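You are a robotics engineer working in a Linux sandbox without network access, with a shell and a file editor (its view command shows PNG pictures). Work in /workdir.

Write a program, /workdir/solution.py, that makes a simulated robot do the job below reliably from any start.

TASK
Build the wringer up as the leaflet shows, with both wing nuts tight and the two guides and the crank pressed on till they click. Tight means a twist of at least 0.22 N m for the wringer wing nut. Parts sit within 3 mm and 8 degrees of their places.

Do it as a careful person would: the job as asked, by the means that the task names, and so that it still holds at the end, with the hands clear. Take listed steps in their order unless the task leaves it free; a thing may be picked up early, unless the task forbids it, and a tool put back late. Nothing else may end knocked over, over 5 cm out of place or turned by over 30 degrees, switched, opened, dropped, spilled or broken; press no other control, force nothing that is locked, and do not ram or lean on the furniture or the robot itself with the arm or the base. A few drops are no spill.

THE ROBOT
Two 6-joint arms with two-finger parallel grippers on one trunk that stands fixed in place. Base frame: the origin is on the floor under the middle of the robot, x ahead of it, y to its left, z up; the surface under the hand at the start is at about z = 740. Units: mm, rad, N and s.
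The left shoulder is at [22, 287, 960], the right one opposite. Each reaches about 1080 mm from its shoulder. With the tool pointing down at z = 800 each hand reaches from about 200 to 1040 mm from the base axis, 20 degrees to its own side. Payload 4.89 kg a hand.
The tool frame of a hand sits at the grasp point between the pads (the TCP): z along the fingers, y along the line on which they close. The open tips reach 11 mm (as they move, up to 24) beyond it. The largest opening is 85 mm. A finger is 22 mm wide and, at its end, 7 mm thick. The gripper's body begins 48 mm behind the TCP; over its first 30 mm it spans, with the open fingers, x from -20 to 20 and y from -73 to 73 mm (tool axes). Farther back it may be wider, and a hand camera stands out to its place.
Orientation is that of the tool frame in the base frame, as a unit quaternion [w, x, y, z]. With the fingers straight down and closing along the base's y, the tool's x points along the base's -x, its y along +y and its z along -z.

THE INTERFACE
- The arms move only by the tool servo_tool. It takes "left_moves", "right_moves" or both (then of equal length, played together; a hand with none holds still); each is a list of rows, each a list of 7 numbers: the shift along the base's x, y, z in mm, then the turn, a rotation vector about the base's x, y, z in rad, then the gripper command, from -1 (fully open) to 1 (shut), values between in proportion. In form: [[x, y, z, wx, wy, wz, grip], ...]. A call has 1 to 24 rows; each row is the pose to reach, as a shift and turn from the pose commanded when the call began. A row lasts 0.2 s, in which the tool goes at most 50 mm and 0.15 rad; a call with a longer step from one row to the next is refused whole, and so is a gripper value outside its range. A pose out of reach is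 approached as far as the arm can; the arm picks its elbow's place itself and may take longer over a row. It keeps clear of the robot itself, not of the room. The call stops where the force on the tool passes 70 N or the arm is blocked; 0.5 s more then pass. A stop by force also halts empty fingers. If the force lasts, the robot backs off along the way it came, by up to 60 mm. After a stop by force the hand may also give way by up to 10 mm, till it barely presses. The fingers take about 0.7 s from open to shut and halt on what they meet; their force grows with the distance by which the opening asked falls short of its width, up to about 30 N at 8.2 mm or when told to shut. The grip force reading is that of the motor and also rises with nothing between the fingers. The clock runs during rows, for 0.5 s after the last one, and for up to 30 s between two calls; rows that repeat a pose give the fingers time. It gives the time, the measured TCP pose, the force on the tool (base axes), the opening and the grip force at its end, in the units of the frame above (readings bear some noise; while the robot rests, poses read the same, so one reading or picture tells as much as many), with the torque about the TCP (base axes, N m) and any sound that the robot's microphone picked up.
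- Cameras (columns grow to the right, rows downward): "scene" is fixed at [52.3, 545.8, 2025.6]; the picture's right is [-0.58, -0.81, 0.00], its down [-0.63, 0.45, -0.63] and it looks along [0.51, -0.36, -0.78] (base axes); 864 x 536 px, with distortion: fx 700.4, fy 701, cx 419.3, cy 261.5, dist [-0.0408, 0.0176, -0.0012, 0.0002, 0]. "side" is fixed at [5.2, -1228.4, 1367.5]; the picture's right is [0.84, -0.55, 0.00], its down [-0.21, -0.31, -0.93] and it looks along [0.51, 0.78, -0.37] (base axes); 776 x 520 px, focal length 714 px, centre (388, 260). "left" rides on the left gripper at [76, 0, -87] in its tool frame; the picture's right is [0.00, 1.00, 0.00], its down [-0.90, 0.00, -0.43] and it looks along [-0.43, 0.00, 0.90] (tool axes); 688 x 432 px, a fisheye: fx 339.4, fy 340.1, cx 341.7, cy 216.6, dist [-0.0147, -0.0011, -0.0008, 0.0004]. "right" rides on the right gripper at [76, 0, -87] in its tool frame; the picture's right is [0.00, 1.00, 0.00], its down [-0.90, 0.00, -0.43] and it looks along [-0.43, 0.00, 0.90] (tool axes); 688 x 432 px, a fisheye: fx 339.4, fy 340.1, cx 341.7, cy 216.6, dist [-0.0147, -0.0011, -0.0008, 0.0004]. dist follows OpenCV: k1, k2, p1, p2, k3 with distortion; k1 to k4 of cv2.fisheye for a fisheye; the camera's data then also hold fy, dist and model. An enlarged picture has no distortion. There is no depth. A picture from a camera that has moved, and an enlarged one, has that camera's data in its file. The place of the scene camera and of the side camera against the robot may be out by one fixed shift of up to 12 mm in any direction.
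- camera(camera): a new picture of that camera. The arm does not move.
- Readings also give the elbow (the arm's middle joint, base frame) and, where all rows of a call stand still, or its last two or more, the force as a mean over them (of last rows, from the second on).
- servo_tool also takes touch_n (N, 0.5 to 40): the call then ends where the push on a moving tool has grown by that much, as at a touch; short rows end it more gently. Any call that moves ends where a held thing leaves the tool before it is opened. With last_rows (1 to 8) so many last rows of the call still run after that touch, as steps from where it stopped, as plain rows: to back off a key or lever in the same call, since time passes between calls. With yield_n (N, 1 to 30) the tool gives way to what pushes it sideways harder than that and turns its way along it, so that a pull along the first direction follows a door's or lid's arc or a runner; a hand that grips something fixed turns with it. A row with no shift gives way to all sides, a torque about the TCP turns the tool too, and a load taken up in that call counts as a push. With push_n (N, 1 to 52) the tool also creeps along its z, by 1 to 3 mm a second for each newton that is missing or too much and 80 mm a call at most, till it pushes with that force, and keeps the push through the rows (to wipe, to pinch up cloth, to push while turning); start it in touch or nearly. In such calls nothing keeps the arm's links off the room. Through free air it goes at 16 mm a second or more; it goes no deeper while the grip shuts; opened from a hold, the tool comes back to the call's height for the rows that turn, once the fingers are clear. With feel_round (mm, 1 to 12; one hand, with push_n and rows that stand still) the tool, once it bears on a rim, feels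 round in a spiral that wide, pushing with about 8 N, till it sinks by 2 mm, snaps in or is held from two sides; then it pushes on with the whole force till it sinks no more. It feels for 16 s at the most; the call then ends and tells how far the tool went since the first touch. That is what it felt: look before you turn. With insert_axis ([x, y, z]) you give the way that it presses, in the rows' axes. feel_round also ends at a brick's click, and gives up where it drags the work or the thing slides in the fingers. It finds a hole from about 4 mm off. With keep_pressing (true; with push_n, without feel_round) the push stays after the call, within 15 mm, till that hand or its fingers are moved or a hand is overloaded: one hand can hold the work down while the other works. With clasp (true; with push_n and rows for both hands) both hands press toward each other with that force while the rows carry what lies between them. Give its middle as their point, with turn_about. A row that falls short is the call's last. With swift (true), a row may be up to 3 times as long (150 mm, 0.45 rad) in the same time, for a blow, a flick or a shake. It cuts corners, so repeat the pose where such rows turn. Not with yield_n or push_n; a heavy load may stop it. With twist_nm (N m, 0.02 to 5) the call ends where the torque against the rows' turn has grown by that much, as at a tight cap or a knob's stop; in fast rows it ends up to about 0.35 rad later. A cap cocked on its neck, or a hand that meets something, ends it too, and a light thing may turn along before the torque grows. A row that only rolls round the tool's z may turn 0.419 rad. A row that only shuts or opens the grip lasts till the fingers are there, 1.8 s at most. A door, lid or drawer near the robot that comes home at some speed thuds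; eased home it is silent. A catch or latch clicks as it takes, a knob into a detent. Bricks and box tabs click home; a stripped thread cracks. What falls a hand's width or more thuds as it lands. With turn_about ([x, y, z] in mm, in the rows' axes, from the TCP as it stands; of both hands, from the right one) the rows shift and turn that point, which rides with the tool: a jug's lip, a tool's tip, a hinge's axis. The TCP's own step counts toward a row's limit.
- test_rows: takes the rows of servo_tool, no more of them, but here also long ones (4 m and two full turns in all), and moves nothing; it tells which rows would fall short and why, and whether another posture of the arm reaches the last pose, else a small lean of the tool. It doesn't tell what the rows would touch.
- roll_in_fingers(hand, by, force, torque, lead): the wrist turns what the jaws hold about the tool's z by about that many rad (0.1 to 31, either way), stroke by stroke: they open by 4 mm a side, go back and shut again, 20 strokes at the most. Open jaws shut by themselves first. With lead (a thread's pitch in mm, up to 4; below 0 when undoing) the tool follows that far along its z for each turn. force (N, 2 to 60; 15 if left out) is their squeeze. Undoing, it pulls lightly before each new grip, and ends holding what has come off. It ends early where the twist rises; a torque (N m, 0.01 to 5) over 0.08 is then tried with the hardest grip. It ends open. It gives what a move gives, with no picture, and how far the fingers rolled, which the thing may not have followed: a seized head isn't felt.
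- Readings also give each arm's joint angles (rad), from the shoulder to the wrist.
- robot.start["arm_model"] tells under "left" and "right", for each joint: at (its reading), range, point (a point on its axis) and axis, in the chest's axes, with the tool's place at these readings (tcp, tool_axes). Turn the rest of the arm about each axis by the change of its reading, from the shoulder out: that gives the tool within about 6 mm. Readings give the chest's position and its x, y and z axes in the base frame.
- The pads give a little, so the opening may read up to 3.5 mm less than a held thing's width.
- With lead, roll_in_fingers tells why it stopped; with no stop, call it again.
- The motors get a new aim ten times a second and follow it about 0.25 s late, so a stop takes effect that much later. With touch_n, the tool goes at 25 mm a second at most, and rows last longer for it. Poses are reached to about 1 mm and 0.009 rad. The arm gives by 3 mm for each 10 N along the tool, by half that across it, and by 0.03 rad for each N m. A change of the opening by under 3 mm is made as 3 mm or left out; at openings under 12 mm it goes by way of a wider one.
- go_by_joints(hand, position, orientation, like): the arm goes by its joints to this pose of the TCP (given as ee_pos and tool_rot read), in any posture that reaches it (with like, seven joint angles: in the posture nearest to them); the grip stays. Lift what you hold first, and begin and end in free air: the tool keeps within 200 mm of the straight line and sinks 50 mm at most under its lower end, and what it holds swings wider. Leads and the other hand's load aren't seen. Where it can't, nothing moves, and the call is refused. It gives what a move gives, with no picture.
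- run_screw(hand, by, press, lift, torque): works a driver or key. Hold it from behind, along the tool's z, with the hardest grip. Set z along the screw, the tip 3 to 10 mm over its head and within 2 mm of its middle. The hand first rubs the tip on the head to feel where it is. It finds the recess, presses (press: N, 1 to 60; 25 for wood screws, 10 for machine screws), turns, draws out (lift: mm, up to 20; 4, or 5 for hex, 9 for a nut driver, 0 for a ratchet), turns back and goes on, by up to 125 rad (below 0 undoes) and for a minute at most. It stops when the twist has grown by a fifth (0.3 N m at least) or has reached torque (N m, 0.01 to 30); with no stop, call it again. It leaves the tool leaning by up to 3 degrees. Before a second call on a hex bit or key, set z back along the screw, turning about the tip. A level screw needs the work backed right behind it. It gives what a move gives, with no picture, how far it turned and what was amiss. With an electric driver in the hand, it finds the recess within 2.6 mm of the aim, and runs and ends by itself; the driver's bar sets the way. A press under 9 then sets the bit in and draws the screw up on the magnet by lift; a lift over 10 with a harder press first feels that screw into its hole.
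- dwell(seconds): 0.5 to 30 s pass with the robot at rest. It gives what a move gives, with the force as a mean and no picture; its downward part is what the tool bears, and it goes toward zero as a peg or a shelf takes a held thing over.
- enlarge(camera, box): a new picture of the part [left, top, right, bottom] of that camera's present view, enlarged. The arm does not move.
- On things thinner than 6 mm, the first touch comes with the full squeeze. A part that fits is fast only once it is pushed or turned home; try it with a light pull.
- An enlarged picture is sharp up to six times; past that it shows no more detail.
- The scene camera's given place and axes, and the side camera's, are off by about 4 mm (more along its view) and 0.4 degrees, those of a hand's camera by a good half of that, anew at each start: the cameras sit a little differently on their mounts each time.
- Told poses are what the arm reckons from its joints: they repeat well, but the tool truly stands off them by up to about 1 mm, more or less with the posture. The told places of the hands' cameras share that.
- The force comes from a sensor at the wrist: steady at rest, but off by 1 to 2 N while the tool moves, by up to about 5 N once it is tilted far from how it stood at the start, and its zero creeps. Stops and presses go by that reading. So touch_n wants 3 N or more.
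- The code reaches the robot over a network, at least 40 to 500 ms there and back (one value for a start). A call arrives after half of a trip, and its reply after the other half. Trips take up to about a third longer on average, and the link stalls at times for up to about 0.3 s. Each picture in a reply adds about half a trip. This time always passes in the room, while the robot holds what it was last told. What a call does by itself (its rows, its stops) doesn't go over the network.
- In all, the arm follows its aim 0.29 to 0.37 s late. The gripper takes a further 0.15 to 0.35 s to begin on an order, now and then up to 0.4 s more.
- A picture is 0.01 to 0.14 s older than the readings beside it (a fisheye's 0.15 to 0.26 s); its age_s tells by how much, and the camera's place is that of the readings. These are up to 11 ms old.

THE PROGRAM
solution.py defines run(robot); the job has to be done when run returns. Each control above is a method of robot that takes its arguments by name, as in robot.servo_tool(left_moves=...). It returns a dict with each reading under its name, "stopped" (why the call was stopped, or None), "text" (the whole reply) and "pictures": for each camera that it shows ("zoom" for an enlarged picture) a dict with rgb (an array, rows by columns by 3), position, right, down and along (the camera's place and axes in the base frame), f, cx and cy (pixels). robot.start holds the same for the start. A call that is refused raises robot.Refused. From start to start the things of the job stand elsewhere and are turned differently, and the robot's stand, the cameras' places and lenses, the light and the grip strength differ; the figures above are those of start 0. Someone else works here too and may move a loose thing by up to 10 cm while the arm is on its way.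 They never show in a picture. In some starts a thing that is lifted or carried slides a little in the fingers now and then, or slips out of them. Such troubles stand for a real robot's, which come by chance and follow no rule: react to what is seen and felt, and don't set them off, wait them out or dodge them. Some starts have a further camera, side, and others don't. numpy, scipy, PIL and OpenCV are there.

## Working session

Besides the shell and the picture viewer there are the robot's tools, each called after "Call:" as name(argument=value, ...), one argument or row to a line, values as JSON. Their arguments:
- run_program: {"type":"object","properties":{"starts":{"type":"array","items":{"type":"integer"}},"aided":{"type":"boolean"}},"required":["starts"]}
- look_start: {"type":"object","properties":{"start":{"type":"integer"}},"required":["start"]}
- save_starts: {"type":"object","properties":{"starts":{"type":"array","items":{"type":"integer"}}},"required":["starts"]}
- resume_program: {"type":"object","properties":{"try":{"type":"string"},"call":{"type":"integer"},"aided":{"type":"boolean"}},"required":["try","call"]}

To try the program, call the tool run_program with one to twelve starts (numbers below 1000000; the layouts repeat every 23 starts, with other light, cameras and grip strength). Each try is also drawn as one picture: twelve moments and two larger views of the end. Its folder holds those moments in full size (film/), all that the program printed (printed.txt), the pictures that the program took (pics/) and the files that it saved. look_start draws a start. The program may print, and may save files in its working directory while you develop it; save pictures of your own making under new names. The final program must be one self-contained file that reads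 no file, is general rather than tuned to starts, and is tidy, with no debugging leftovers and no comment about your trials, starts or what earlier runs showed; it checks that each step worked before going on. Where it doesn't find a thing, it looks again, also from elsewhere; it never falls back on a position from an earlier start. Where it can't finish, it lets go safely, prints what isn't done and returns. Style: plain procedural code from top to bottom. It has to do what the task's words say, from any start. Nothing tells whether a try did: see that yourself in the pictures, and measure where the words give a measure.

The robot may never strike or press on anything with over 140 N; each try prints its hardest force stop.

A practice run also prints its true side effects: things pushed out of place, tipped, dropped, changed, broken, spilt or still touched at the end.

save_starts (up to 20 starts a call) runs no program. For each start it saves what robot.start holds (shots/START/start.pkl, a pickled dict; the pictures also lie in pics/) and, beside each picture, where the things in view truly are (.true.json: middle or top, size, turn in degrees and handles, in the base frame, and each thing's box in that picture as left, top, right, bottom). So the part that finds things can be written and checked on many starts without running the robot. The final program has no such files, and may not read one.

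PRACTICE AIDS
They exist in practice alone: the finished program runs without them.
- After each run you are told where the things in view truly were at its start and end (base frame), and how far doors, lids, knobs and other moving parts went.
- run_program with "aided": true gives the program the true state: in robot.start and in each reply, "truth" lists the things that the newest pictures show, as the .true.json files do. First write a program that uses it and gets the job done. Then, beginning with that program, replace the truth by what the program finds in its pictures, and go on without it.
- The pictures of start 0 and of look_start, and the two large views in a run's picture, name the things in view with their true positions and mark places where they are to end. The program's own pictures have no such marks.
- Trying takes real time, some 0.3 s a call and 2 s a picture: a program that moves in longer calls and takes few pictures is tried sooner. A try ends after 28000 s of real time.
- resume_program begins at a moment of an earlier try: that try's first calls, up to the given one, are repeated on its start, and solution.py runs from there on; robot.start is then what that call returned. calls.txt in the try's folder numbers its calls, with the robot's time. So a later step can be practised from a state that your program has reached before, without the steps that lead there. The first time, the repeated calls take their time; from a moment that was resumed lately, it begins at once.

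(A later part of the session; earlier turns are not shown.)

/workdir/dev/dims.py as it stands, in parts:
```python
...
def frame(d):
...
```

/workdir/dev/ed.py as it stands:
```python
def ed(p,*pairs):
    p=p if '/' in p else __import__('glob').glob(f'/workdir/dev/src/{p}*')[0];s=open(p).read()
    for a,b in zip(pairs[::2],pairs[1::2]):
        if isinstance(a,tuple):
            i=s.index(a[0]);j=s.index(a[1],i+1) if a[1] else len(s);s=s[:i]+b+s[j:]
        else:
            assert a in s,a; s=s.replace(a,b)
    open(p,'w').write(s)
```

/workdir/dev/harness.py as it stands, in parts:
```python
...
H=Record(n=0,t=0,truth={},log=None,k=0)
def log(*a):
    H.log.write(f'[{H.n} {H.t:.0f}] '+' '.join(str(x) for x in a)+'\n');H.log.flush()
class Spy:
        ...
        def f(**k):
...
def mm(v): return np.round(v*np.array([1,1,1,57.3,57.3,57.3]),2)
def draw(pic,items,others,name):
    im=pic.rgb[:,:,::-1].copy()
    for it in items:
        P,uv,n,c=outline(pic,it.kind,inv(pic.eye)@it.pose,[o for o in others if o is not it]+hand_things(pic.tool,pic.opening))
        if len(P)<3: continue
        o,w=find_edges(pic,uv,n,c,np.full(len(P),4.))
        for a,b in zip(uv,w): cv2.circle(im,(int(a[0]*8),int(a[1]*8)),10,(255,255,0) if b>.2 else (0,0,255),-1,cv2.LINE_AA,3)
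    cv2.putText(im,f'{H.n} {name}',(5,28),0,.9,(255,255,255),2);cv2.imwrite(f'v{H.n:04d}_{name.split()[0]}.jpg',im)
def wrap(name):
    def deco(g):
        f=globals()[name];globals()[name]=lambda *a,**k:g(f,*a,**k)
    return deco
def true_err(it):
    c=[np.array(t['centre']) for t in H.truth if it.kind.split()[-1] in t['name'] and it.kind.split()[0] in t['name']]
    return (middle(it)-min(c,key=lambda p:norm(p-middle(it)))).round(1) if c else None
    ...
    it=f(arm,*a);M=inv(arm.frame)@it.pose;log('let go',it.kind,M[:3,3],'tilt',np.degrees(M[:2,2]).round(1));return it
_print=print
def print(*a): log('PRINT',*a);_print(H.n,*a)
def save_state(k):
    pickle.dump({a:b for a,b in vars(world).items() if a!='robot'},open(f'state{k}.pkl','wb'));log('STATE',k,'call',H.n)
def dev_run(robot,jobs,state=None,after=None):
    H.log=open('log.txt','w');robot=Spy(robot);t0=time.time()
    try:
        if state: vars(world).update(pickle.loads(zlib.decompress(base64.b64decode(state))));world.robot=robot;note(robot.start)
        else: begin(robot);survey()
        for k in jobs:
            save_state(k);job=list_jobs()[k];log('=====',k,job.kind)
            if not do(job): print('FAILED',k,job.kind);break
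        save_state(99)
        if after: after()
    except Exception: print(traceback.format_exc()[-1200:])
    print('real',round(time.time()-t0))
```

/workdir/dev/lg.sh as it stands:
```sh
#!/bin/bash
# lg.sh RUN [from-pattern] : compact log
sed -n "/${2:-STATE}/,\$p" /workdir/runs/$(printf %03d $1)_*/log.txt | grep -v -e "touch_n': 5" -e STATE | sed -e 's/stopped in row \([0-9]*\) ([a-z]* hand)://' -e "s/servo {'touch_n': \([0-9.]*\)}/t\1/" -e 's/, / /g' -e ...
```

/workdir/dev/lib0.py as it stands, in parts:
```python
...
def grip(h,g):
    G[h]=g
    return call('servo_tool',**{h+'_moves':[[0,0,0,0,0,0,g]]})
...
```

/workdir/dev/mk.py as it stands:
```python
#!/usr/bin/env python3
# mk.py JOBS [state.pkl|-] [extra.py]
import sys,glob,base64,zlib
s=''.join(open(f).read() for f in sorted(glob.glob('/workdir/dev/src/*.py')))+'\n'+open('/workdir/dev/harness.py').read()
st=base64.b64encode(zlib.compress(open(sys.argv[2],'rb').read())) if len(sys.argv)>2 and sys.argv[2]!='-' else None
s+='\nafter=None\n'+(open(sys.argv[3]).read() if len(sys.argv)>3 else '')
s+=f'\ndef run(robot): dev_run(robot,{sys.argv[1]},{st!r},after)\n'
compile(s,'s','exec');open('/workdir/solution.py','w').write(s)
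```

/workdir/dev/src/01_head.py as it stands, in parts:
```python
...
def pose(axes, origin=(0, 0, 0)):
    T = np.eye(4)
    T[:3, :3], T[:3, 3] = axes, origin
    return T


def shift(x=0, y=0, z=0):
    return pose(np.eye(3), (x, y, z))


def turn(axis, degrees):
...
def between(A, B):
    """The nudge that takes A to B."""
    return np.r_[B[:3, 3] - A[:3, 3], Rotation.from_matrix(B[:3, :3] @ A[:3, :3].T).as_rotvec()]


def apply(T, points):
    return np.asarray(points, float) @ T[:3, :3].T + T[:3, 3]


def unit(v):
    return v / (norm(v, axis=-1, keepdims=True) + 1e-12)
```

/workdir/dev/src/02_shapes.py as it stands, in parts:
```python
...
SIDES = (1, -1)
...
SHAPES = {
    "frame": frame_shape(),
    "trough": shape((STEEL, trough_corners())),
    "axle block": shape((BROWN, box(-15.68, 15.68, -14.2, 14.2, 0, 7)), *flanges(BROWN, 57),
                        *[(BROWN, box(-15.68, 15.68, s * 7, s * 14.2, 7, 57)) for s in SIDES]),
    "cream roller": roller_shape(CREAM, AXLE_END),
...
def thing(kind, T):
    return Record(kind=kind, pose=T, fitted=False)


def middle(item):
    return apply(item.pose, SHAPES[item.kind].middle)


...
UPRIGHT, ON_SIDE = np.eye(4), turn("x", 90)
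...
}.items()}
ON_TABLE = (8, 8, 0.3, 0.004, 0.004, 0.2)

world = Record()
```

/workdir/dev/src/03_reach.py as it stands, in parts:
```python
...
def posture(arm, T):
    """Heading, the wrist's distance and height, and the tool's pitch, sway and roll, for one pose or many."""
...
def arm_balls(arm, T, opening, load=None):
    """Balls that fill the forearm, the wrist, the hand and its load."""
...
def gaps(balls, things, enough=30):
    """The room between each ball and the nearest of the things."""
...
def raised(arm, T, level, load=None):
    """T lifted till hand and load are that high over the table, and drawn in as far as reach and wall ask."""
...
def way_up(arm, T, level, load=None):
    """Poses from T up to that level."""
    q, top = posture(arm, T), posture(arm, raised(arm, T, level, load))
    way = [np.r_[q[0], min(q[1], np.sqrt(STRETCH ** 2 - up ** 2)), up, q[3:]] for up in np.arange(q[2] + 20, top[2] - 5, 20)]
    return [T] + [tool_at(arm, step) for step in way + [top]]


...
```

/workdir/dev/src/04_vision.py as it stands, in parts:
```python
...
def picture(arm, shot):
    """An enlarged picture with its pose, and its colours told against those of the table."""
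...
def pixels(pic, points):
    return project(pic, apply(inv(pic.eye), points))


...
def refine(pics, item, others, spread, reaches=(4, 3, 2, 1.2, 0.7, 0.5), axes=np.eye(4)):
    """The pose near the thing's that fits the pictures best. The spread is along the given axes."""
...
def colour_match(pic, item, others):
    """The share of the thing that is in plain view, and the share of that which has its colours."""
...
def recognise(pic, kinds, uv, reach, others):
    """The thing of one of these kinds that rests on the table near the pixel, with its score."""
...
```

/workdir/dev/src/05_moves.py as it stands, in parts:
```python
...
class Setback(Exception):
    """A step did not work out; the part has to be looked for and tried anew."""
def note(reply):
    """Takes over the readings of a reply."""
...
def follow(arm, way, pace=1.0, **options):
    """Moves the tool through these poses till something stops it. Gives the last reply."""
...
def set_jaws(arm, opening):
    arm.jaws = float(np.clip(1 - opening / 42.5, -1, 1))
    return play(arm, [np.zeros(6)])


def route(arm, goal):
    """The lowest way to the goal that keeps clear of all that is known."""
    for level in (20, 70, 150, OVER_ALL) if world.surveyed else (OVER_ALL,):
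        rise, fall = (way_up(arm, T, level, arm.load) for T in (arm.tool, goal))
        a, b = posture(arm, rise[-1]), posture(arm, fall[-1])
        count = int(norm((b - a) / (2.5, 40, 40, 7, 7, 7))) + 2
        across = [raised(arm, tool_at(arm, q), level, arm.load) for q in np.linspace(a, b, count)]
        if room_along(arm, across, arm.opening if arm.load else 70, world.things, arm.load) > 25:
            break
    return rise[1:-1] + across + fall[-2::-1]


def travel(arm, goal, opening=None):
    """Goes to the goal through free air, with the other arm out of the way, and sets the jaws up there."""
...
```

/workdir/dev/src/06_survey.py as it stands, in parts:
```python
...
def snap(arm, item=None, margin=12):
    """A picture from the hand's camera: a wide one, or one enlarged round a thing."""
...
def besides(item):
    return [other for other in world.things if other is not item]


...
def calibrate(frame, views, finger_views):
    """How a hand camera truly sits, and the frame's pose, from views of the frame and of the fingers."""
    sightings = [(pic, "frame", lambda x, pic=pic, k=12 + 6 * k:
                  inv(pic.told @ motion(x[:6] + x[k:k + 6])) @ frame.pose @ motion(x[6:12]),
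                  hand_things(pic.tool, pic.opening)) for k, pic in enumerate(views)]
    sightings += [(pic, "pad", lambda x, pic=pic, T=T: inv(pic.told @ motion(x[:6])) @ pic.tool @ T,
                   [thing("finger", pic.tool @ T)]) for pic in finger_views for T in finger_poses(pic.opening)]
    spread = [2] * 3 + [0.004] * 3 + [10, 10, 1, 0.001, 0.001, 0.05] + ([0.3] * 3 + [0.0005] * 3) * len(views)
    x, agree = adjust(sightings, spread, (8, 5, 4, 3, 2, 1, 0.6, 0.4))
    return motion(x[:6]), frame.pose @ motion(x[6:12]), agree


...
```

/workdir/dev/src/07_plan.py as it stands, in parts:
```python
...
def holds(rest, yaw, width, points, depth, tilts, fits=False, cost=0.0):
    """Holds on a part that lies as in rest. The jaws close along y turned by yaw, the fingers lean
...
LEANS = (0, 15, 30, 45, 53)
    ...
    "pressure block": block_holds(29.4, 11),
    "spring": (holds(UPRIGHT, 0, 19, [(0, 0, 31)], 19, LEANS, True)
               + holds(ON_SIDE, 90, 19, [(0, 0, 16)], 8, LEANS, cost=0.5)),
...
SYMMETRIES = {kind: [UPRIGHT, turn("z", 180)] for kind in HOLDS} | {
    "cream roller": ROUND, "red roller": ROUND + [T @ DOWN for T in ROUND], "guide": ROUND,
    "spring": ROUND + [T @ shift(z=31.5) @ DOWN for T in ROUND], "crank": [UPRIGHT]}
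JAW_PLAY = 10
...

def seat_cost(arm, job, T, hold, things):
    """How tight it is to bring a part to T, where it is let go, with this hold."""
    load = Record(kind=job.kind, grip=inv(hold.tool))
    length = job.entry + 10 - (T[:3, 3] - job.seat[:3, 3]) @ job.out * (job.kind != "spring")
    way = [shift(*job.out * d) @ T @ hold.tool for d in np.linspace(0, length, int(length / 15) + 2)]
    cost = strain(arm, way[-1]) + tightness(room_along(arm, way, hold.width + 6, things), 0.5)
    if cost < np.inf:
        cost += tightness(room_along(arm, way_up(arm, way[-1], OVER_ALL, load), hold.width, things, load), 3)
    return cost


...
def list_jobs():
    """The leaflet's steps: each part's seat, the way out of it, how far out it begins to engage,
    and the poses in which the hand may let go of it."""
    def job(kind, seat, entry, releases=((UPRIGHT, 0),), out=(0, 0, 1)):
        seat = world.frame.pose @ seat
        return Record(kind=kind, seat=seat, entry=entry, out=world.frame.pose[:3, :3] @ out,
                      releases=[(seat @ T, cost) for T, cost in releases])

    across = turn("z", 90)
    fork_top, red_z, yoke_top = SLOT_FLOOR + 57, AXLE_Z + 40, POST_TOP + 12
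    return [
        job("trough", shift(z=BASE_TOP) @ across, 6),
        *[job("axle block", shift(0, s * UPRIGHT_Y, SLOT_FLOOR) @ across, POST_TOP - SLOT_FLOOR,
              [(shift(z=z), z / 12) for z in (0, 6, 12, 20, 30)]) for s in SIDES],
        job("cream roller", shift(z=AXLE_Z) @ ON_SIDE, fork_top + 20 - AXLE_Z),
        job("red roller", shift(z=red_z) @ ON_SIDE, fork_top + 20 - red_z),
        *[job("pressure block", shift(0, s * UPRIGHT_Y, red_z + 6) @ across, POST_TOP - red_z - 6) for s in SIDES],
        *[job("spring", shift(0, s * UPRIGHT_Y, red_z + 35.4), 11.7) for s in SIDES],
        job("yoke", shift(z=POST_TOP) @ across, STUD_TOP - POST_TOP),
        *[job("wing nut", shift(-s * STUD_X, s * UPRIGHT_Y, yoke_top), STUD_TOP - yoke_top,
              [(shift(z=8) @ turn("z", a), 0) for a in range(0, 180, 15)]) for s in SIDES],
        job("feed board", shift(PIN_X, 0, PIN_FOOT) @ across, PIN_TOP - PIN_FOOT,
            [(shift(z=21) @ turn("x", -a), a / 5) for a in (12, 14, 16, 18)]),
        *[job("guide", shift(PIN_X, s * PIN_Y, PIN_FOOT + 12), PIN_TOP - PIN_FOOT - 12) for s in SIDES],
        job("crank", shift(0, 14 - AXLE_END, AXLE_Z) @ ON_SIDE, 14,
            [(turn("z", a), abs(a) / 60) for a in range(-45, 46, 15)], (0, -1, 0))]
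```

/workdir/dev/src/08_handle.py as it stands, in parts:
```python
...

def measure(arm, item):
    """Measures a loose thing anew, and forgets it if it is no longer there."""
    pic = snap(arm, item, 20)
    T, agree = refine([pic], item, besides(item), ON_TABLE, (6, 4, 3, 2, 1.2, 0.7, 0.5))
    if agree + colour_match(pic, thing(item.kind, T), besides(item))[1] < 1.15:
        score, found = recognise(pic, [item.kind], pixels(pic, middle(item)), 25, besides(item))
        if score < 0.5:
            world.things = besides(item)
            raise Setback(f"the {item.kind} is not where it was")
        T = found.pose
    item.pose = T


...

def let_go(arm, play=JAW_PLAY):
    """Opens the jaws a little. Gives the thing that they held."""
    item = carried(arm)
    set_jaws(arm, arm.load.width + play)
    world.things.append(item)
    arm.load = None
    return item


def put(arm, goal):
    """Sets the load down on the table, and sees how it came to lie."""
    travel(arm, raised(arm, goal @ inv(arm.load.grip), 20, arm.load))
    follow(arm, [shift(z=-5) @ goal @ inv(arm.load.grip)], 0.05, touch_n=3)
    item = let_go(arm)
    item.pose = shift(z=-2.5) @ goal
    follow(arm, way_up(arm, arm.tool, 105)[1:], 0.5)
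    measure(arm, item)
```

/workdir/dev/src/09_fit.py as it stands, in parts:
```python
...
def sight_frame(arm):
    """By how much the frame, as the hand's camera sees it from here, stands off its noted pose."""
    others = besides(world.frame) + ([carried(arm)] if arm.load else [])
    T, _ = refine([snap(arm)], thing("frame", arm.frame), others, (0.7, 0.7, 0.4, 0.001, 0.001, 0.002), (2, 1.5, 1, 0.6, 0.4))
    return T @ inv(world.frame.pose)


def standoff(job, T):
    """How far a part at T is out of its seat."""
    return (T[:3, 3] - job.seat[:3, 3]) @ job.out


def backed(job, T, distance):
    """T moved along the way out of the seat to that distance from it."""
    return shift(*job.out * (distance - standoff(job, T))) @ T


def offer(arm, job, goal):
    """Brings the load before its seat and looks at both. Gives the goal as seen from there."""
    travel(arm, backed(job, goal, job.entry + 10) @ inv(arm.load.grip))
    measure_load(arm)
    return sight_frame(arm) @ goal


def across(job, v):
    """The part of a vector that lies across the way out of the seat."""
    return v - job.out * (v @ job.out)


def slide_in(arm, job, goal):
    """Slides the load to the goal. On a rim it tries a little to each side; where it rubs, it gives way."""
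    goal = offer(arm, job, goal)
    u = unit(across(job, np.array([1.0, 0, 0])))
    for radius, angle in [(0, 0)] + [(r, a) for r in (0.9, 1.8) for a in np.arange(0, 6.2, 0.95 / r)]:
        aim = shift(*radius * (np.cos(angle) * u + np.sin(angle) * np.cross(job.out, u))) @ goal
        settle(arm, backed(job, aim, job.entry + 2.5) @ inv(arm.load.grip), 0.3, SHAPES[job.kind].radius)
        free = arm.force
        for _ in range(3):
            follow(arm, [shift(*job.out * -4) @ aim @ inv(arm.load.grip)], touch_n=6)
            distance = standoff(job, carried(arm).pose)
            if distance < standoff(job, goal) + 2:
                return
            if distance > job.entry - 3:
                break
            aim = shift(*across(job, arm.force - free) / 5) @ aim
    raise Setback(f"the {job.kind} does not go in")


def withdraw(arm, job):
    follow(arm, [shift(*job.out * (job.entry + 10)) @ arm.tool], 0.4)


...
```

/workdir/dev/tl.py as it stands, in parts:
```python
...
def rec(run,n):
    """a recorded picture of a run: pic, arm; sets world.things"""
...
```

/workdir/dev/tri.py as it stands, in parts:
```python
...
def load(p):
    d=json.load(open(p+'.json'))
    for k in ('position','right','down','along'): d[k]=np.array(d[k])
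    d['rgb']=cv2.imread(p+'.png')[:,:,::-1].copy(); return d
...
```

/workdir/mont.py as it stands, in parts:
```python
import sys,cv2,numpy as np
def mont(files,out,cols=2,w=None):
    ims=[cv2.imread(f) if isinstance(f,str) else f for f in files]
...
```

View /workdir/pics/m1.png

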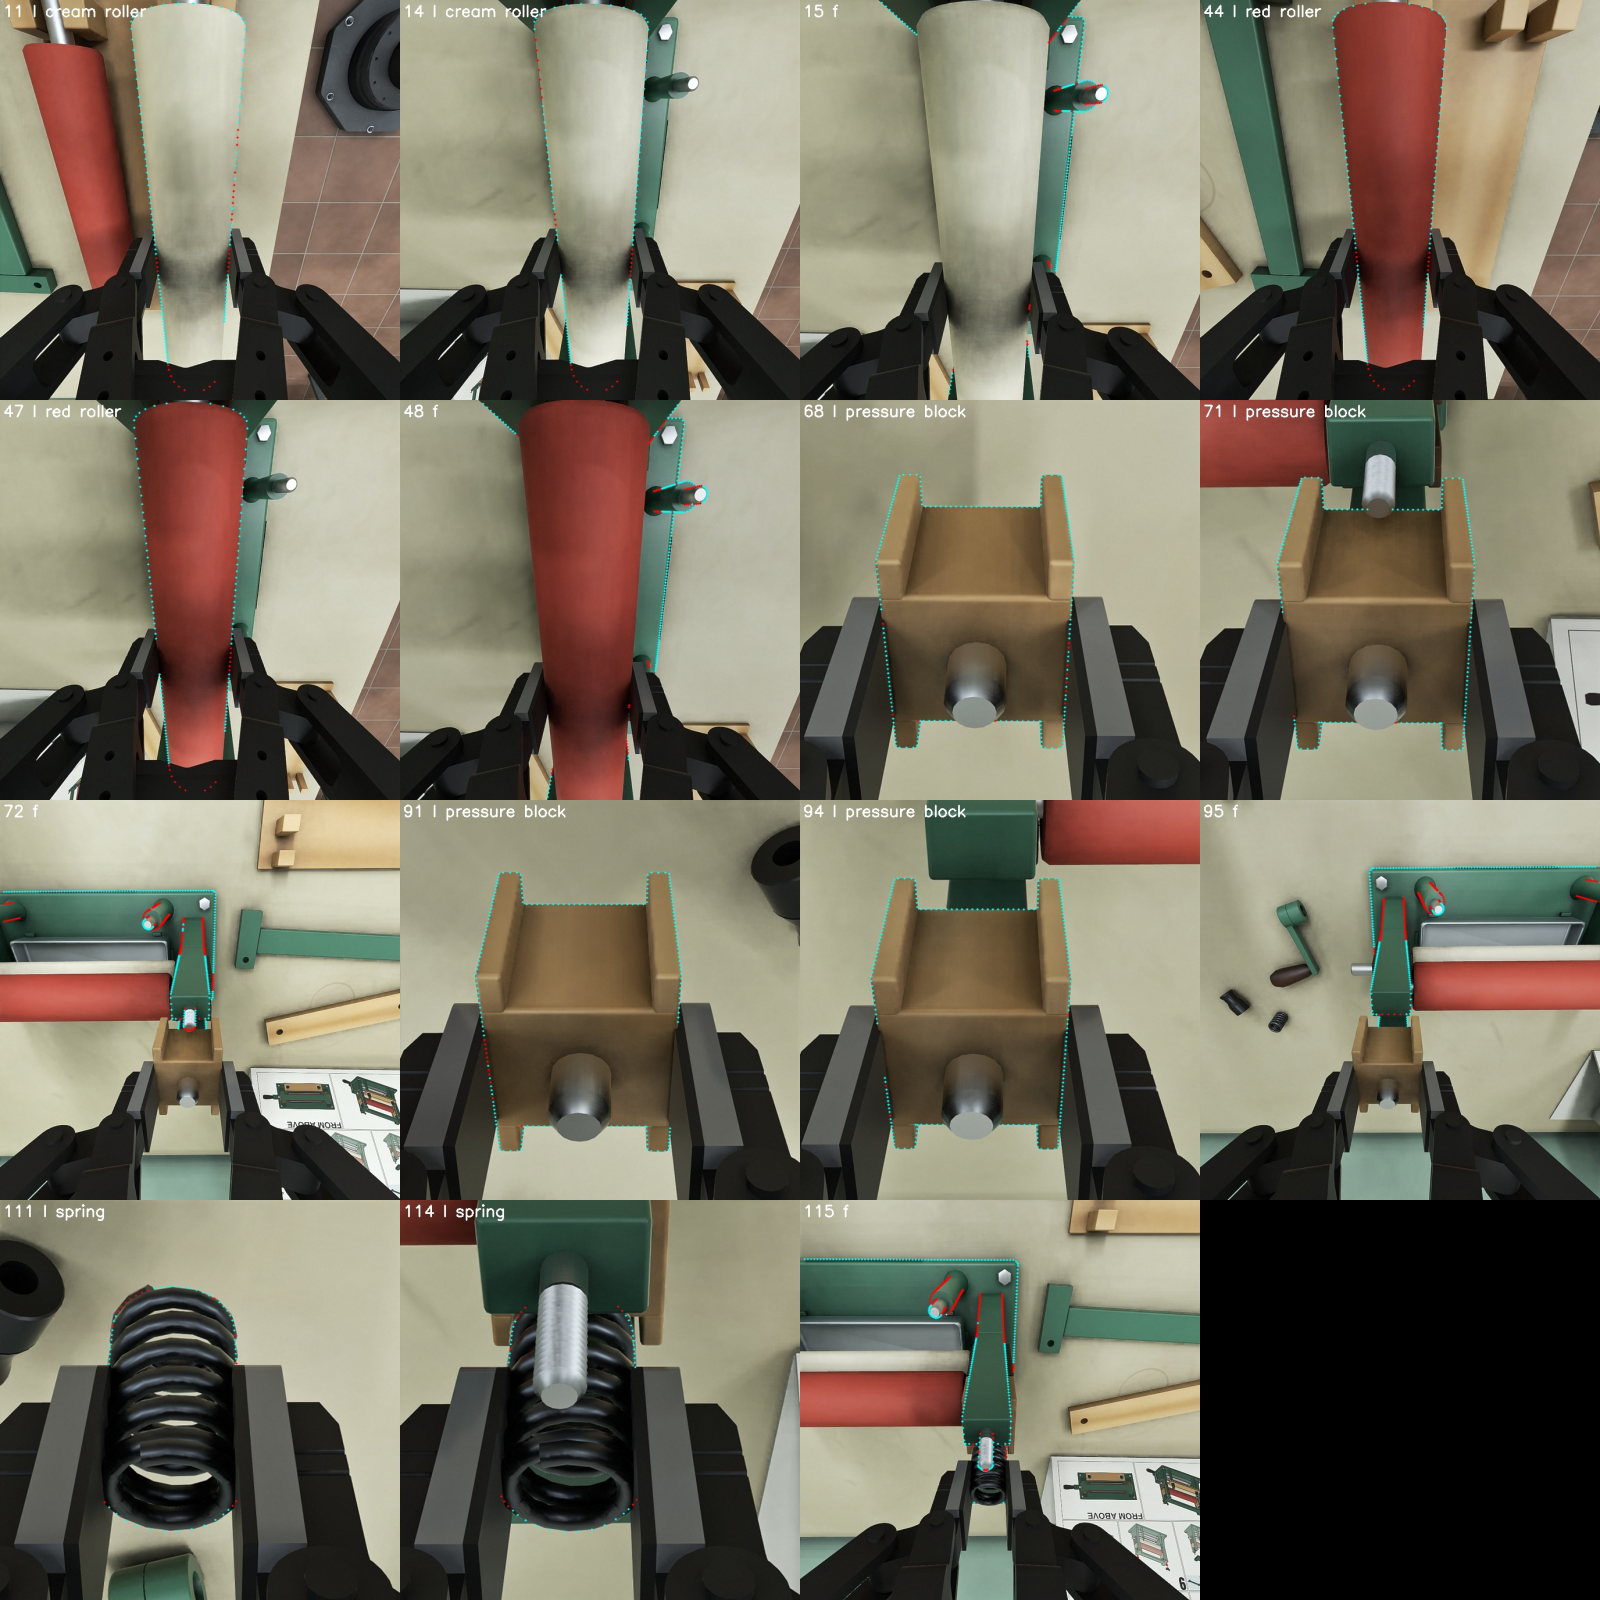

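```bash
cd /workdir/dev; grep -h ' cal ' ../runs/0{07,08,10}_*/log.txt; python3 - <<'E'
from ed import ed
ed('02','94, 160','95, 160','ON_TABLE = (8, 8, 0.3, 0.004, 0.004, 0.2)','ON_TABLE = (8, 8, 0.02, 0.0003, 0.0003, 0.2)\nIN_FINGERS = (5, 1, 5, 0.01, 0.15, 0.01)')
ed('07','holds(UPRIGHT, 0, 19, [(0, 0, 31)], 19, LEANS, True)','holds(UPRIGHT, 0, 19, [(0, 0, 31)], 13, (0, 7, 14, 21), True)\n               + holds(UPRIGHT, 0, 19, [(0, 0, 31)], 21, LEANS, cost=0.2)',
 'red_z + 35.4), 11.7) for s in SIDES]','red_z + 35.4), 11.7, [(shift(z=z), z / 12) for z in (0, 4)])\n          for s in SIDES]',
 '''    length = job.entry + 10 - (T[:3, 3] - job.seat[:3, 3]) @ job.out * (job.kind != "spring")
''','''    length = clear_of(job) - standoff(job, T)
''',
 'def seat_cost(','''def standoff(job, T):
    """How far a part at T is out of its seat."""
    return (T[:3, 3] - job.seat[:3, 3]) @ job.out


def clear_of(job):
    """How far out of its seat a part is free of the frame."""
    return job.entry + (35 if job.kind == "spring" else 10)


def seat_cost(''')
ed('08',('def measure(','def let_go'),'''def apart(kind, A, B):
    """How far the corners of a part at A lie from those at B, at the most."""
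    return norm(apply(A, SHAPES[kind].corners) - apply(B, SHAPES[kind].corners), axis=1).max()


def measure(arm, item):
    """Measures a loose thing anew, and forgets it if it is no longer there."""
    pic = snap(arm, item, 20)
    T, agree = refine([pic], item, besides(item), ON_TABLE, (6, 4, 3, 2, 1.2, 0.7, 0.5))
    if agree + colour_match(pic, thing(item.kind, T), besides(item))[1] < 1.15:
        score, found = recognise(pic, [item.kind], pixels(pic, middle(item)), 25, besides(item))
        if score < 0.5:
            world.things = besides(item)
            raise Setback(f"the {item.kind} is not where it was")
        T = found.pose
    if len(SYMMETRIES[item.kind]) > 2:
        T = T @ turn("z", np.degrees(between(UPRIGHT, inv(T) @ item.pose)[5]))
    item.pose = T


def carried(arm):
    return thing(arm.load.kind, arm.tool @ arm.load.grip)


def take_over(arm, item, step):
    """Makes a part that the jaws have just shut on the arm's load.

    It still rests where it lay, which tells by how much the camera misjudges it in the fingers.
    """
    world.things, source = besides(item), item.pose @ step.symmetry
    level = turn("z", np.degrees(np.arctan2(-arm.tool[0, 1], arm.tool[1, 1])))
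    held = thing(item.kind, arm.tool @ inv(step.hold.tool))
    held.pose = shift(*across(middle(item) - middle(held), arm.tool[:3, 1])) @ held.pose
    pic = snap(arm, held)
    held.pose, _ = refine([pic], held, world.things, (3, 1, 0.02, 0.01, 0.0003, 0.02), (3, 2, 1, 0.6, 0.4), level)
    seen, _ = refine([pic], held, world.things, IN_FINGERS, (2, 2, 1, 0.6, 0.4), arm.tool)
    bias = inv(seen) @ held.pose if apart(item.kind, seen, held.pose) < 3 else np.eye(4)
    arm.load = Record(kind=item.kind, grip=inv(arm.tool) @ held.pose, bias=bias, width=step.hold.width, source=source)


def measure_load(arm):
    """Measures whether the load has slid in the fingers, and how it lies then."""
    pic, known, found = snap(arm, carried(arm)), carried(arm), []
    for sunk in (0, 4, 8, 13):
        guess = thing(known.kind, shift(z=-sunk) @ known.pose @ inv(arm.load.bias))
        T, agree = refine([pic], guess, world.things, IN_FINGERS, (4, 3, 2, 2, 1, 0.6, 0.4), arm.tool)
        found.append((agree + colour_match(pic, thing(known.kind, T), world.things)[1], -sunk, T @ arm.load.bias))
        if agree > 0.75:
            break
    score, _, T = max(found)
    if score < 0.9:
        raise Setback(f"the {known.kind} does not lie in the fingers as it should")
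    if apart(known.kind, T, known.pose) > 1:
        arm.load.grip = inv(arm.tool) @ T


def pick(item, step):
    arm, hold, planned = step.arm, step.hold, item.pose
    travel(arm, raised(arm, planned @ step.symmetry @ hold.tool, 105), hold.width + JAW_PLAY)
    for short in (4, 0):
        measure(arm, item)
        if apart(item.kind, planned, item.pose) > 7:
            raise Setback(f"the {item.kind} lies otherwise than planned for")
        grasp = shift(z=short) @ item.pose @ step.symmetry @ hold.tool
        follow(arm, way_up(arm, grasp, 105)[::-1] if short else [grasp], touch_n=5)
        if norm(between(arm.tool, grasp)[:3]) > 3:
            raise Setback(f"the fingers met something on the way to the {item.kind}")
    set_jaws(arm, 0)
    if not -5 < arm.opening - hold.width < 2.5:
        set_jaws(arm, hold.width + JAW_PLAY)
        raise Setback(f"the fingers did not get the {item.kind}")
    take_over(arm, item, step)
    if stopped := follow(arm, way_up(arm, arm.tool, 60, arm.load)[1:], 0.4)["stopped"]:
        raise Setback(stopped)


''',
('def put(',None),'''def put(arm, goal):
    """Sets the load down on the table, and sees how it came to lie."""
    travel(arm, raised(arm, goal @ inv(arm.load.grip), 20, arm.load))
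    measure_load(arm)
    follow(arm, [shift(z=-5) @ goal @ inv(arm.load.grip)], 0.05, touch_n=3)
    item = let_go(arm)
    item.pose = shift(z=-2.5) @ goal
    follow(arm, way_up(arm, arm.tool, 105)[1:], 0.5)
    measure(arm, item)


''')
ed('01','def unit(v)','''def across(v, axis):
    """The part of a vector that lies across the axis."""
    return v - axis * (v @ axis)


def unit(v)''')
ed('07','across = turn("z", 90)','along = turn("z", 90)','@ across','@ along')
ed('05','across = [raised','over = [raised','arm, across, arm','arm, over, arm','+ across +','+ over +')
ed('09',('def standoff','def backed'),'',('def across','def slide_in'),'','across(job, np.array([1.0, 0, 0]))','across(np.array([1.0, 0, 0]), job.out)','across(job, arm.force - free)','across(arm.force - free, job.out)',
 'backed(job, goal, job.entry + 10)','backed(job, goal, clear_of(job))','job.out * (job.entry + 10)','job.out * clear_of(job)','(0.7, 0.7, 0.4, 0.001, 0.001, 0.002)','(0.7, 0.7, 0.02, 0.0002, 0.0002, 0.001)',
 '    return T @ inv(world.frame.pose)','    return shift(z=world.table_z - T[2, 3]) @ T @ inv(world.frame.pose)')
ed('06','[10, 10, 1, 0.001, 0.001, 0.05]','[10, 10, 0.3, 0.0005, 0.0005, 0.05]')
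ed('/workdir/dev/harness.py',"_print=print","""@wrap('take_over')
def _(f,arm,it,s):
    f(arm,it,s);it=carried(arm);M=shift(*SHAPES[it.kind].middle);log('take',H.agree,mm(between(inv(s.hold.tool)@M,arm.load.grip@M)),'bias',mm(between(it.pose@M,it.pose@inv(arm.load.bias)@M)),'w',arm.opening,'true',true_err(it));draw(H.pic,[it],world.things,'t '+it.kind)
def settle(arm, goal, within=0.25, lever=30):
    out=[]
    for _ in range(6):
        error = between(arm.tool, goal);out.append((error*(1,1,1,1e3,1e3,1e3)).round(1))
        if norm(error[:3] * (1, 1, 0.4)) < within and norm(error[3:]) * lever < within:
            break
        follow(arm, [goal])
    log('settle',*out)
_print=print""")
E
cat > e6.py <<'E'
E
./mk.py 'range(7,10)' ../runs/011_start29/state7.pkl; cat ../runs/011_start29/calls.txt | sed -n '1p;$p'
```

```text
[32 78] cal [-0.15 -0.99 -4.41 -0.18 -0.26  0.15] [ 850.48 -149.9   741.  ] 0.67 [ 580. -825. 1280.  540.]
[51 125] cal [ 0.07 -2.29  3.52 -0.1  -0.22  0.03] [ 850.53 -149.67  740.12] 0.7 [ 580. -825. 1280.  540.]
[32 66] cal [ 3.96 -1.59 -0.56  0.11  0.1   0.02] [ 849.75 -149.57  740.81] 0.66 [ 580. -835. 1280.  540.]
[51 106] cal [1.38 2.4  0.57 0.13 0.12 0.08] [ 850.39 -149.67  740.35] 0.68 [ 580. -835. 1280.  540.]
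[32 65] cal [ 4.07 -2.04 -0.59  0.09  0.11 -0.01] [ 849.87 -149.49  740.61] 0.66 [ 580. -835. 1285.  540.]
[51 105] cal [1.1  2.61 0.55 0.19 0.16 0.09] [ 850.08 -149.9   740.1 ] 0.69 [ 580. -835. 1285.  540.]
1 3.3 s servo_tool
397 574.3 s servo_tool
```

```bash
cd /workdir/dev; python3 - <<'E'
from ed import ed
ed('/workdir/dev/harness.py',"def save_state(k):\n","def save_state(k):\n    world.calls=H.n\n","world.robot=robot;note(robot.start)","world.robot=robot;note(robot.start);H.n=getattr(world,'calls',263)")
E
./mk.py 'range(7,10)' ../runs/011_start29/state7.pkl
```

```text
(no output)
```

Call:
resume_program(
  try="011_start29",
  call=263,
  aided=true,
)

```text
start 29: the program ran to its end; ended at 555 s after 78 calls; force stops 0; side effects: none; picture: runs/012_start29/film.png
truly, at the start (base frame, mm): drip trough middle [680.0, -243.0, 752.0], turned 77.0 degrees; forked axle block middle [777.0, -521.0, 768.0], turned -89.0 degrees; forked axle block middle [968.0, -372.0, 768.0], turned 151.0 degrees; cream driven roller middle [658.0, 166.0, 766.0], turned 180.0 degrees; red top roller middle [732.0, 180.0, 766.0], turned 0.0 degrees; pale pressure block middle [775.0, -677.0, 760.0], turned -87.0 degrees; pale pressure block middle [637.0, -436.0, 760.0], turned -150.0 degrees; steel coil spring middle [965.0, -441.0, 756.0], turned -156.0 degrees; steel coil spring middle [650.0, -377.0, 756.0], turned -159.0 degrees; green top yoke middle [836.0, 155.0, 746.0], turned -93.0 degrees; beech feed board middle [939.0, 178.0, 746.0], turned 104.0 degrees; wringer wing nut middle [700.0, -619.0, 748.0], turned -132.0 degrees; wringer wing nut middle [864.0, -563.0, 748.0], turned 25.0 degrees; black cloth guide middle [698.0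, -421.0, 751.0], turned -29.0 degrees; black cloth guide middle [935.0, -497.0, 751.0], turned -149.0 degrees; wringer crank middle [858.0, -402.0, 753.0], turned 16.0 degrees
truly, at the end (base frame, mm): drip trough middle [850.0, -150.0, 764.0], turned 90.0 degrees; forked axle block middle [850.0, -30.0, 849.0], turned -90.0 degrees; forked axle block middle [850.0, -270.0, 849.0], turned 90.0 degrees; cream driven roller middle [850.0, -163.0, 835.0], turned -180.0 degrees; red top roller middle [850.0, -150.0, 875.0], turned 0.0 degrees; pale pressure block middle [850.0, -31.0, 901.0], turned -90.0 degrees; pale pressure block middle [850.0, -269.0, 901.0], turned -90.0 degrees; steel coil spring middle [851.0, -269.0, 926.0], turned -158.0 degrees; steel coil spring middle [850.0, -30.0, 926.0], turned -157.0 degrees; green top yoke middle [850.0, -150.0, 950.0], turned -90.0 degrees; beech feed board middle [939.0, 178.0, 746.0], turned 104.0 degrees; wringer wing nut middle [700.0, -619.0, 748.0], turned -132.0 degrees; wringer wing nut middle [864.0, -563.0, 748.0], turned 25.0 degrees; black cloth guide middle [698.0, -421.0, 751.0], turned -29.0 degrees; black cloth guide middle [935.0, -497.0, 751.0], turned -149.0 degrees; wringer crank middle [858.0, -402.0, 753.0], turned 16.0 degrees
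318 the fingers met something on the way to the yoke
341 real 117
```

```bash
cd /workdir; dev/lg.sh 12 STATE 260 | head -64
```

```text
[263 0] ===== 7 spring
[263 0] PICK spring [650. -377. 755.] right 1.0 [[7.0 1.0 7.0] [7.0 -2.0 -18.0]]
[267 447] measure spring 0.91 [1. 0.88] [0.22 0.16 -0. 0.01 -0.01 0.] true [0.4 0.6 -0.6]
[269 452] measure spring 0.94 [1. 0.85] [1.05 -0.08 -0. 0. -0. 0.] true [1.5 0.5 -0.6]
[272 454] take 0.9 [-0.86 -0.19 -0.12 -0.1 -0. -0.02] bias [-0.91 0.11 0.93 -0.08 -2.7 0.01] w 17.6 true [1.9 -0.2 -0.6]
[276 465] load spring 0.9 [1. 0.91] [2.18 0.25 -2.43 -0.05 -2.9 0.] w 17.6 F [0.2 0.2 0.] true [-0.1 0.7 1.7]
[277 465] frame 0.56 [0.26 -0.21 -0.61] [0. 0. -0.02]
[283 470] settle [3.7 0.6 -34.9 1.3 47.2 6.4] [0. -0.9 0.6 1.7 5.1 -3.5] [-0.5 0.5 -0.3 -2.3 -4.9 -3.7] [0.9 -0.5 -0.5 1.3 7.1 6.5] [-0.6 0.1 0.7 -2.3 -4.9 -3.7] [0.5 0.5 -0.4 1.4 3.1 4.5]
[284 472] t6 [850.6 -30.2 953.5] F [-0.1 0.2 0.9] M [0.0 -0.03 -0.01] w 17.6 TOUCH
[285 473] let go spring [0.77 119.26 171.75] tilt [-0.5 -0.]
[286 475] ===== 8 spring
[286 475] PICK spring [966. -440. 755.] right 0.9 [[0.0 -0.0 7.0] [0.0 0.0 -1.0]]
[290 484] measure spring 0.93 [1. 0.85] [0.29 -0.89 -0. -0. 0.01 -0.] true [1.4 0.3 -0.6]
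[292 489] measure spring 0.97 [1. 0.81] [1.13 -0.47 -0. 0. -0. 0.] true [2.6 -0.2 -0.6]
[295 491] take 0.81 [0.73 -0.35 0.45 0.21 -0. 0.03] bias [0.35 -0.02 -0.54 -0.12 -0.04 -0.01] w 17.6 true [2.2 0.6 -0.6]
[299 499] load spring 0.82 [1. 0.89] [1.09 0.17 -1.8 0.09 -1.9 -0.01] w 17.6 F [0.1 -0.2 -0.3] true [1.1 0.5 1.9]
[300 499] frame 0.56 [-0.17 -0.04 -0.61] [-0. 0. 0.02]
[301 500] settle [1.6 -0.1 -35.3 7.1 35.9 10.2] [0.1 0.1 0.6 -3. -2.1 0.2]
[302 501] t6 [852.1 -268.4 963.6] F [-0.1 0.1 1.1] M [-0.02 -0.05 0.0] w 17.6 TOUCH
[308 506] settle [1.2 -0. 2.3 -3. -2.1 0.2] [-0.2 0.4 0.2 -3. -2.1 0.2] [0.5 -0.4 0.4 3. 1.9 -1.8] [-0.4 0.5 -0.7 3. 1.9 -1.8] [0.3 -0.5 0.4 -3. -2.1 0.2] [-0.3 0.5 -0.4 3. 1.9 -1.8]
[309 508] t6 [853.5 -268.5 952.8] F [-0.2 0.2 1.0] M [-0.03 -0.05 -0.02] w 17.6 TOUCH
[310 509] let go spring [0.94 -118.98 171.21] tilt [-0.1 -0.2]
[311 511] ===== 9 yoke
[311 511] PICK yoke [836. 156. 746.] right 0.7 [[10.0 19.0 62.0] [1.0 21.0 87.0]]
[315 518] measure yoke 0.9 [0.73 1.] [0.57 0.46 0. 0. -0. 0.18] true [0.4 1. 0.1]
[317 524] measure yoke 0.78 [0.81 0.98] [0.23 3.67 0. 0. -0. -0.17] true [0.6 4.6 0.1]
[318 525] PRINT the fingers met something on the way to the yoke
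[318 525] PICK yoke [837. 160. 746.] right 0.9 [[10.0 19.0 62.0] [1.0 21.0 88.0]]
[319 527] servo {} [829.2 151.1 912.9] F [0.2 -0.9 -2.0] M [0.24 0.0 0.03] w 38.7 the right forearm leant on something up to 45 N | hardest press of base trunk or arm so far: 40 N
[320 528] servo {} [829.2 151.3 913.0] F [0.6 -1.1 -2.0] M [0.26 0.05 0.05] w 38.7 hardest press of base trunk or arm so far: 40 N
[321 530] servo {} [835.2 134.0 870.9] F [0.0 -0.7 -2.0] M [0.2 -0.03 0.02] w 38.7 hardest press of base trunk or arm so far: 40 N
[322 530] measure yoke 0.9 [0.81 1.] [-0.12 -2.39 0. 0. -0. 0.21] true [0.5 2.2 0.1]
[324 534] measure yoke 0.83 [1. 0.96] [-0.05 -1.76 0. 0. -0. -0.09] true [0.5 0.5 0.1]
[326 537] servo {} [835.0 130.2 768.2] F [0.9 -1.1 -2.2] M [0.29 0.12 0.02] w 30.1 hardest press of base trunk or arm so far: 40 N
[327 537] take 0.79 [-0.22 -0.43 0.54 0.12 -0. -0.03] bias [0.15 -0.75 1.83 -0.17 0.03 0.1] w 30.1 true [-0.2 1. 0.1]
[328 539] servo {} [834.4 130.4 828.2] F [-0.6 -0.8 -5.1] M [0.16 -0.09 0.0] w 30.1 hardest press of base trunk or arm so far: 40 N
[329 544] servo {} [849.3 -175.5 1029.9] F [0.0 -0.3 -5.3] M [0.09 -0.01 0.01] w 30.1 hardest press of base trunk or arm so far: 40 N
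[330 545] servo {} [849.5 -175.4 1003.8] F [-0.1 -1.0 -5.1] M [0.17 -0.05 0.01] w 30.1 hardest press of base trunk or arm so far: 40 N
[331 545] load yoke 0.67 [0.94 0.94] [0. 0. 0. 0. 0. 0.] w 30.1 F [-0.1 -1. -5.1] true [-0. 1.5 -0.2]
[332 545] frame 0.77 [0.27 0.22 -0.61] [0. 0. -0.02]
[333 546] servo {} [849.7 -175.3 996.3] F [0.2 -0.9 -5.2] M [0.17 0.0 0.03] w 30.1 hardest press of base trunk or arm so far: 40 N
[334 547] servo {} [849.7 -175.3 996.3] F [-0.1 -0.7 -4.8] M [0.11 -0.04 0.02] w 30.1 hardest press of base trunk or arm so far: 40 N
[335 548] servo {} [849.3 -174.0 997.2] F [0.3 -1.0 -5.3] M [0.18 0.0 0.04] w 30.1 hardest press of base trunk or arm so far: 40 N
[336 549] servo {} [848.8 -175.1 996.6] F [-0.2 -1.3 -5.1] M [0.2 -0.04 0.02] w 30.1 hardest press of base trunk or arm so far: 40 N
[337 550] servo {} [850.6 -175.9 996.4] F [0.1 -0.5 -4.7] M [0.08 0.0 0.02] w 30.1 hardest press of base trunk or arm so far: 40 N
[338 551] servo {} [848.9 -174.6 996.5] F [-0.3 -0.9 -5.5] M [0.17 -0.05 0.0] w 30.1 hardest press of base trunk or arm so far: 40 N
[338 551] settle [0. 0.4 -7.3 -3.5 0.4 6.] [-0.2 0.3 0.2 -0.7 -0.8 -2.8] [-0.2 0.3 0.2 -0.7 -0.8 -2.8] [0.2 -1. -0.7 1. -1.2 7.2] [0.7 0.1 -0.1 5.4 -0.8 -2.8] [-1.1 0.9 0.1 -4.9 3.3 -2.1]
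[339 553] t6 [849.6 -174.9 971.7] F [-0.4 -0.6 -4.6] M [0.2 -0.09 -0.01] w 30.1 hardest press of base trunk or arm so far: 40 N | TOUCH
[340 554] servo {} [849.7 -174.8 971.8] F [-0.2 -0.5 -2.0] M [0.2 -0.05 0.0] w 34.6 hardest press of base trunk or arm so far: 40 N
[340 554] let go yoke [0.28 0.4 203.01] tilt [-0. -0.1]
[341 555] servo {} [849.7 -174.8 1003.8] F [-0.1 -0.6 -2.5] M [0.23 -0.04 0.0] w 34.6 hardest press of base trunk or arm so far: 40 N
[341 555] PRINT real 117
```

```bash
cd /workdir/dev
grep -E '^\[31[5-8] ' ../runs/012_start29/log.txt | cut -c1-330; cat > t3.py <<'E'
from tl import *
pic,arm=rec(12,317)
print(posture(arm,arm.tool),arm.tool[:3,3])
b=arm_balls(arm,arm.tool,39);g=gaps(b,[t for t in world.things if t.kind!='yoke'],100)
for k in range(26): print(k,b[k],g[k].round(1))
E
python3 t3.py; python3 - <<'E'
import pickle
s=pickle.load(open('/workdir/shots/6/start.pkl','rb'));print(s['arm_model']['right'])
E
```

```text
[315 518] measure yoke 0.9 [0.73 1.  ] [ 0.57  0.46  0.    0.   -0.    0.18] true [0.4 1.  0.1]
[316 524]    servo {'touch_n': 5} [836.5, 150.5, 772.4] F [0.1, -0.8, -1.6] M [0.2, -0.02, 0.03] w 38.7 
[317 524] measure yoke 0.78 [0.81 0.98] [ 0.23  3.67  0.    0.   -0.   -0.17] true [0.6 4.6 0.1]
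[318 525]    servo {'touch_n': 5} [838.0, 151.8, 771.2] F [-0.2, -1.2, -2.2] M [0.27, -0.05, 0.02] w 38.7 the right forearm leant on something, up to 34 N | hardest press of base, trunk or arm so far: 34 N
[318 525] PRINT the fingers met something on the way to the yoke
[318 525] PICK yoke [837. 160. 746.] right 0.9 [[10.0, 19.0, 62.0], [1.0, 21.0, 88.0]]
[ 23.66 803.12  21.62   9.68  18.58  61.62] [836.5 150.5 772.4]
0 [ 441.34 -253.12 1045.46   43.  ] 100.0
1 [ 470.63 -239.65 1040.15   43.  ] 100.0
2 [ 499.92 -226.18 1034.83   43.  ] 100.0
3 [ 529.21 -212.71 1029.52   43.  ] 100.0
4 [ 558.5  -199.24 1024.21   43.  ] 100.0
5 [ 587.78 -185.77 1018.9    43.  ] 100.0
6 [ 617.07 -172.3  1013.59   43.  ] 100.0
7 [ 646.36 -158.83 1008.27   43.  ] 100.0
8 [ 675.65 -145.36 1002.96   43.  ] 100.0
9 [ 704.94 -131.89  997.65   43.  ] 100.0
10 [ 734.23 -118.42  992.34   43.  ] 81.0
11 [ 763.51 -104.95  987.03   43.  ] 51.4
12 [792.8  -91.48 981.72  43.  ] 24.2
13 [ 801.63 -111.63  981.72   42.  ] 39.3
14 [789.67 -84.34 981.72  42.  ] 20.8
15 [777.71 -57.04 981.72  42.  ] 11.7
16 [765.75 -29.75 981.72  42.  ] 17.9
17 [753.79  -2.45 981.72  42.  ] 33.8
18 [741.83  24.84 981.72  42.  ] 54.6
19 [721.97  16.14 978.02  42.  ] 66.7
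20 [749.51  28.21 983.14  42.  ] 51.0
21 [777.05  40.27 988.27  42.  ] 43.4
22 [804.59  52.34 993.4   42.  ] 44.8
23 [832.13  64.4  998.52  42.  ] 55.9
24 [816.39 149.73 747.83   0.5 ] 100.0
25 [813.15 149.91 747.84   0.5 ] 100.0
{'at': [-0.11257, -0.06685, 0.0, 1.50988, 1.44304, 1.5708, -0.1124], 'range': [[-2.96706, 2.96706], [-1.65806, 1.95477], [0.0, 0.0], [0.03491, 2.86234], [-1.15192, 4.76475], [-2.96706, 2.96706], [-3.05433, 3.05433]], 'point': [[60.0, -420.0, 0.0], [75.5, -282.9, 0.0], [75.5, -282.9, 0.0], [32.6, -409.9, 424.0], [418.9, -453.5, 474.0], [433.2, -327.3, 474.0], [532.5, -338.6, 374.0]], 'axis': [[0.0, 0.0, 1.0], [0.1124, 0.9937, 0.0], [0.0, 0.0, 0.0], [0.1124, 0.9937, 0.0], [-0.1124, -0.9937, 0.0], [-0.9937, 0.1124, 0.0], [0.0, 0.0001, -1.0]], 'slides': [False, False, False, False, False, False, False], 'tcp': [532.5, -338.6, 232.0], 'tool_axes': [[-1.0, 0.0003, 0.0], [0.0003, 1.0, 0.0001], [0.0, 0.0001, -1.0]]}
```

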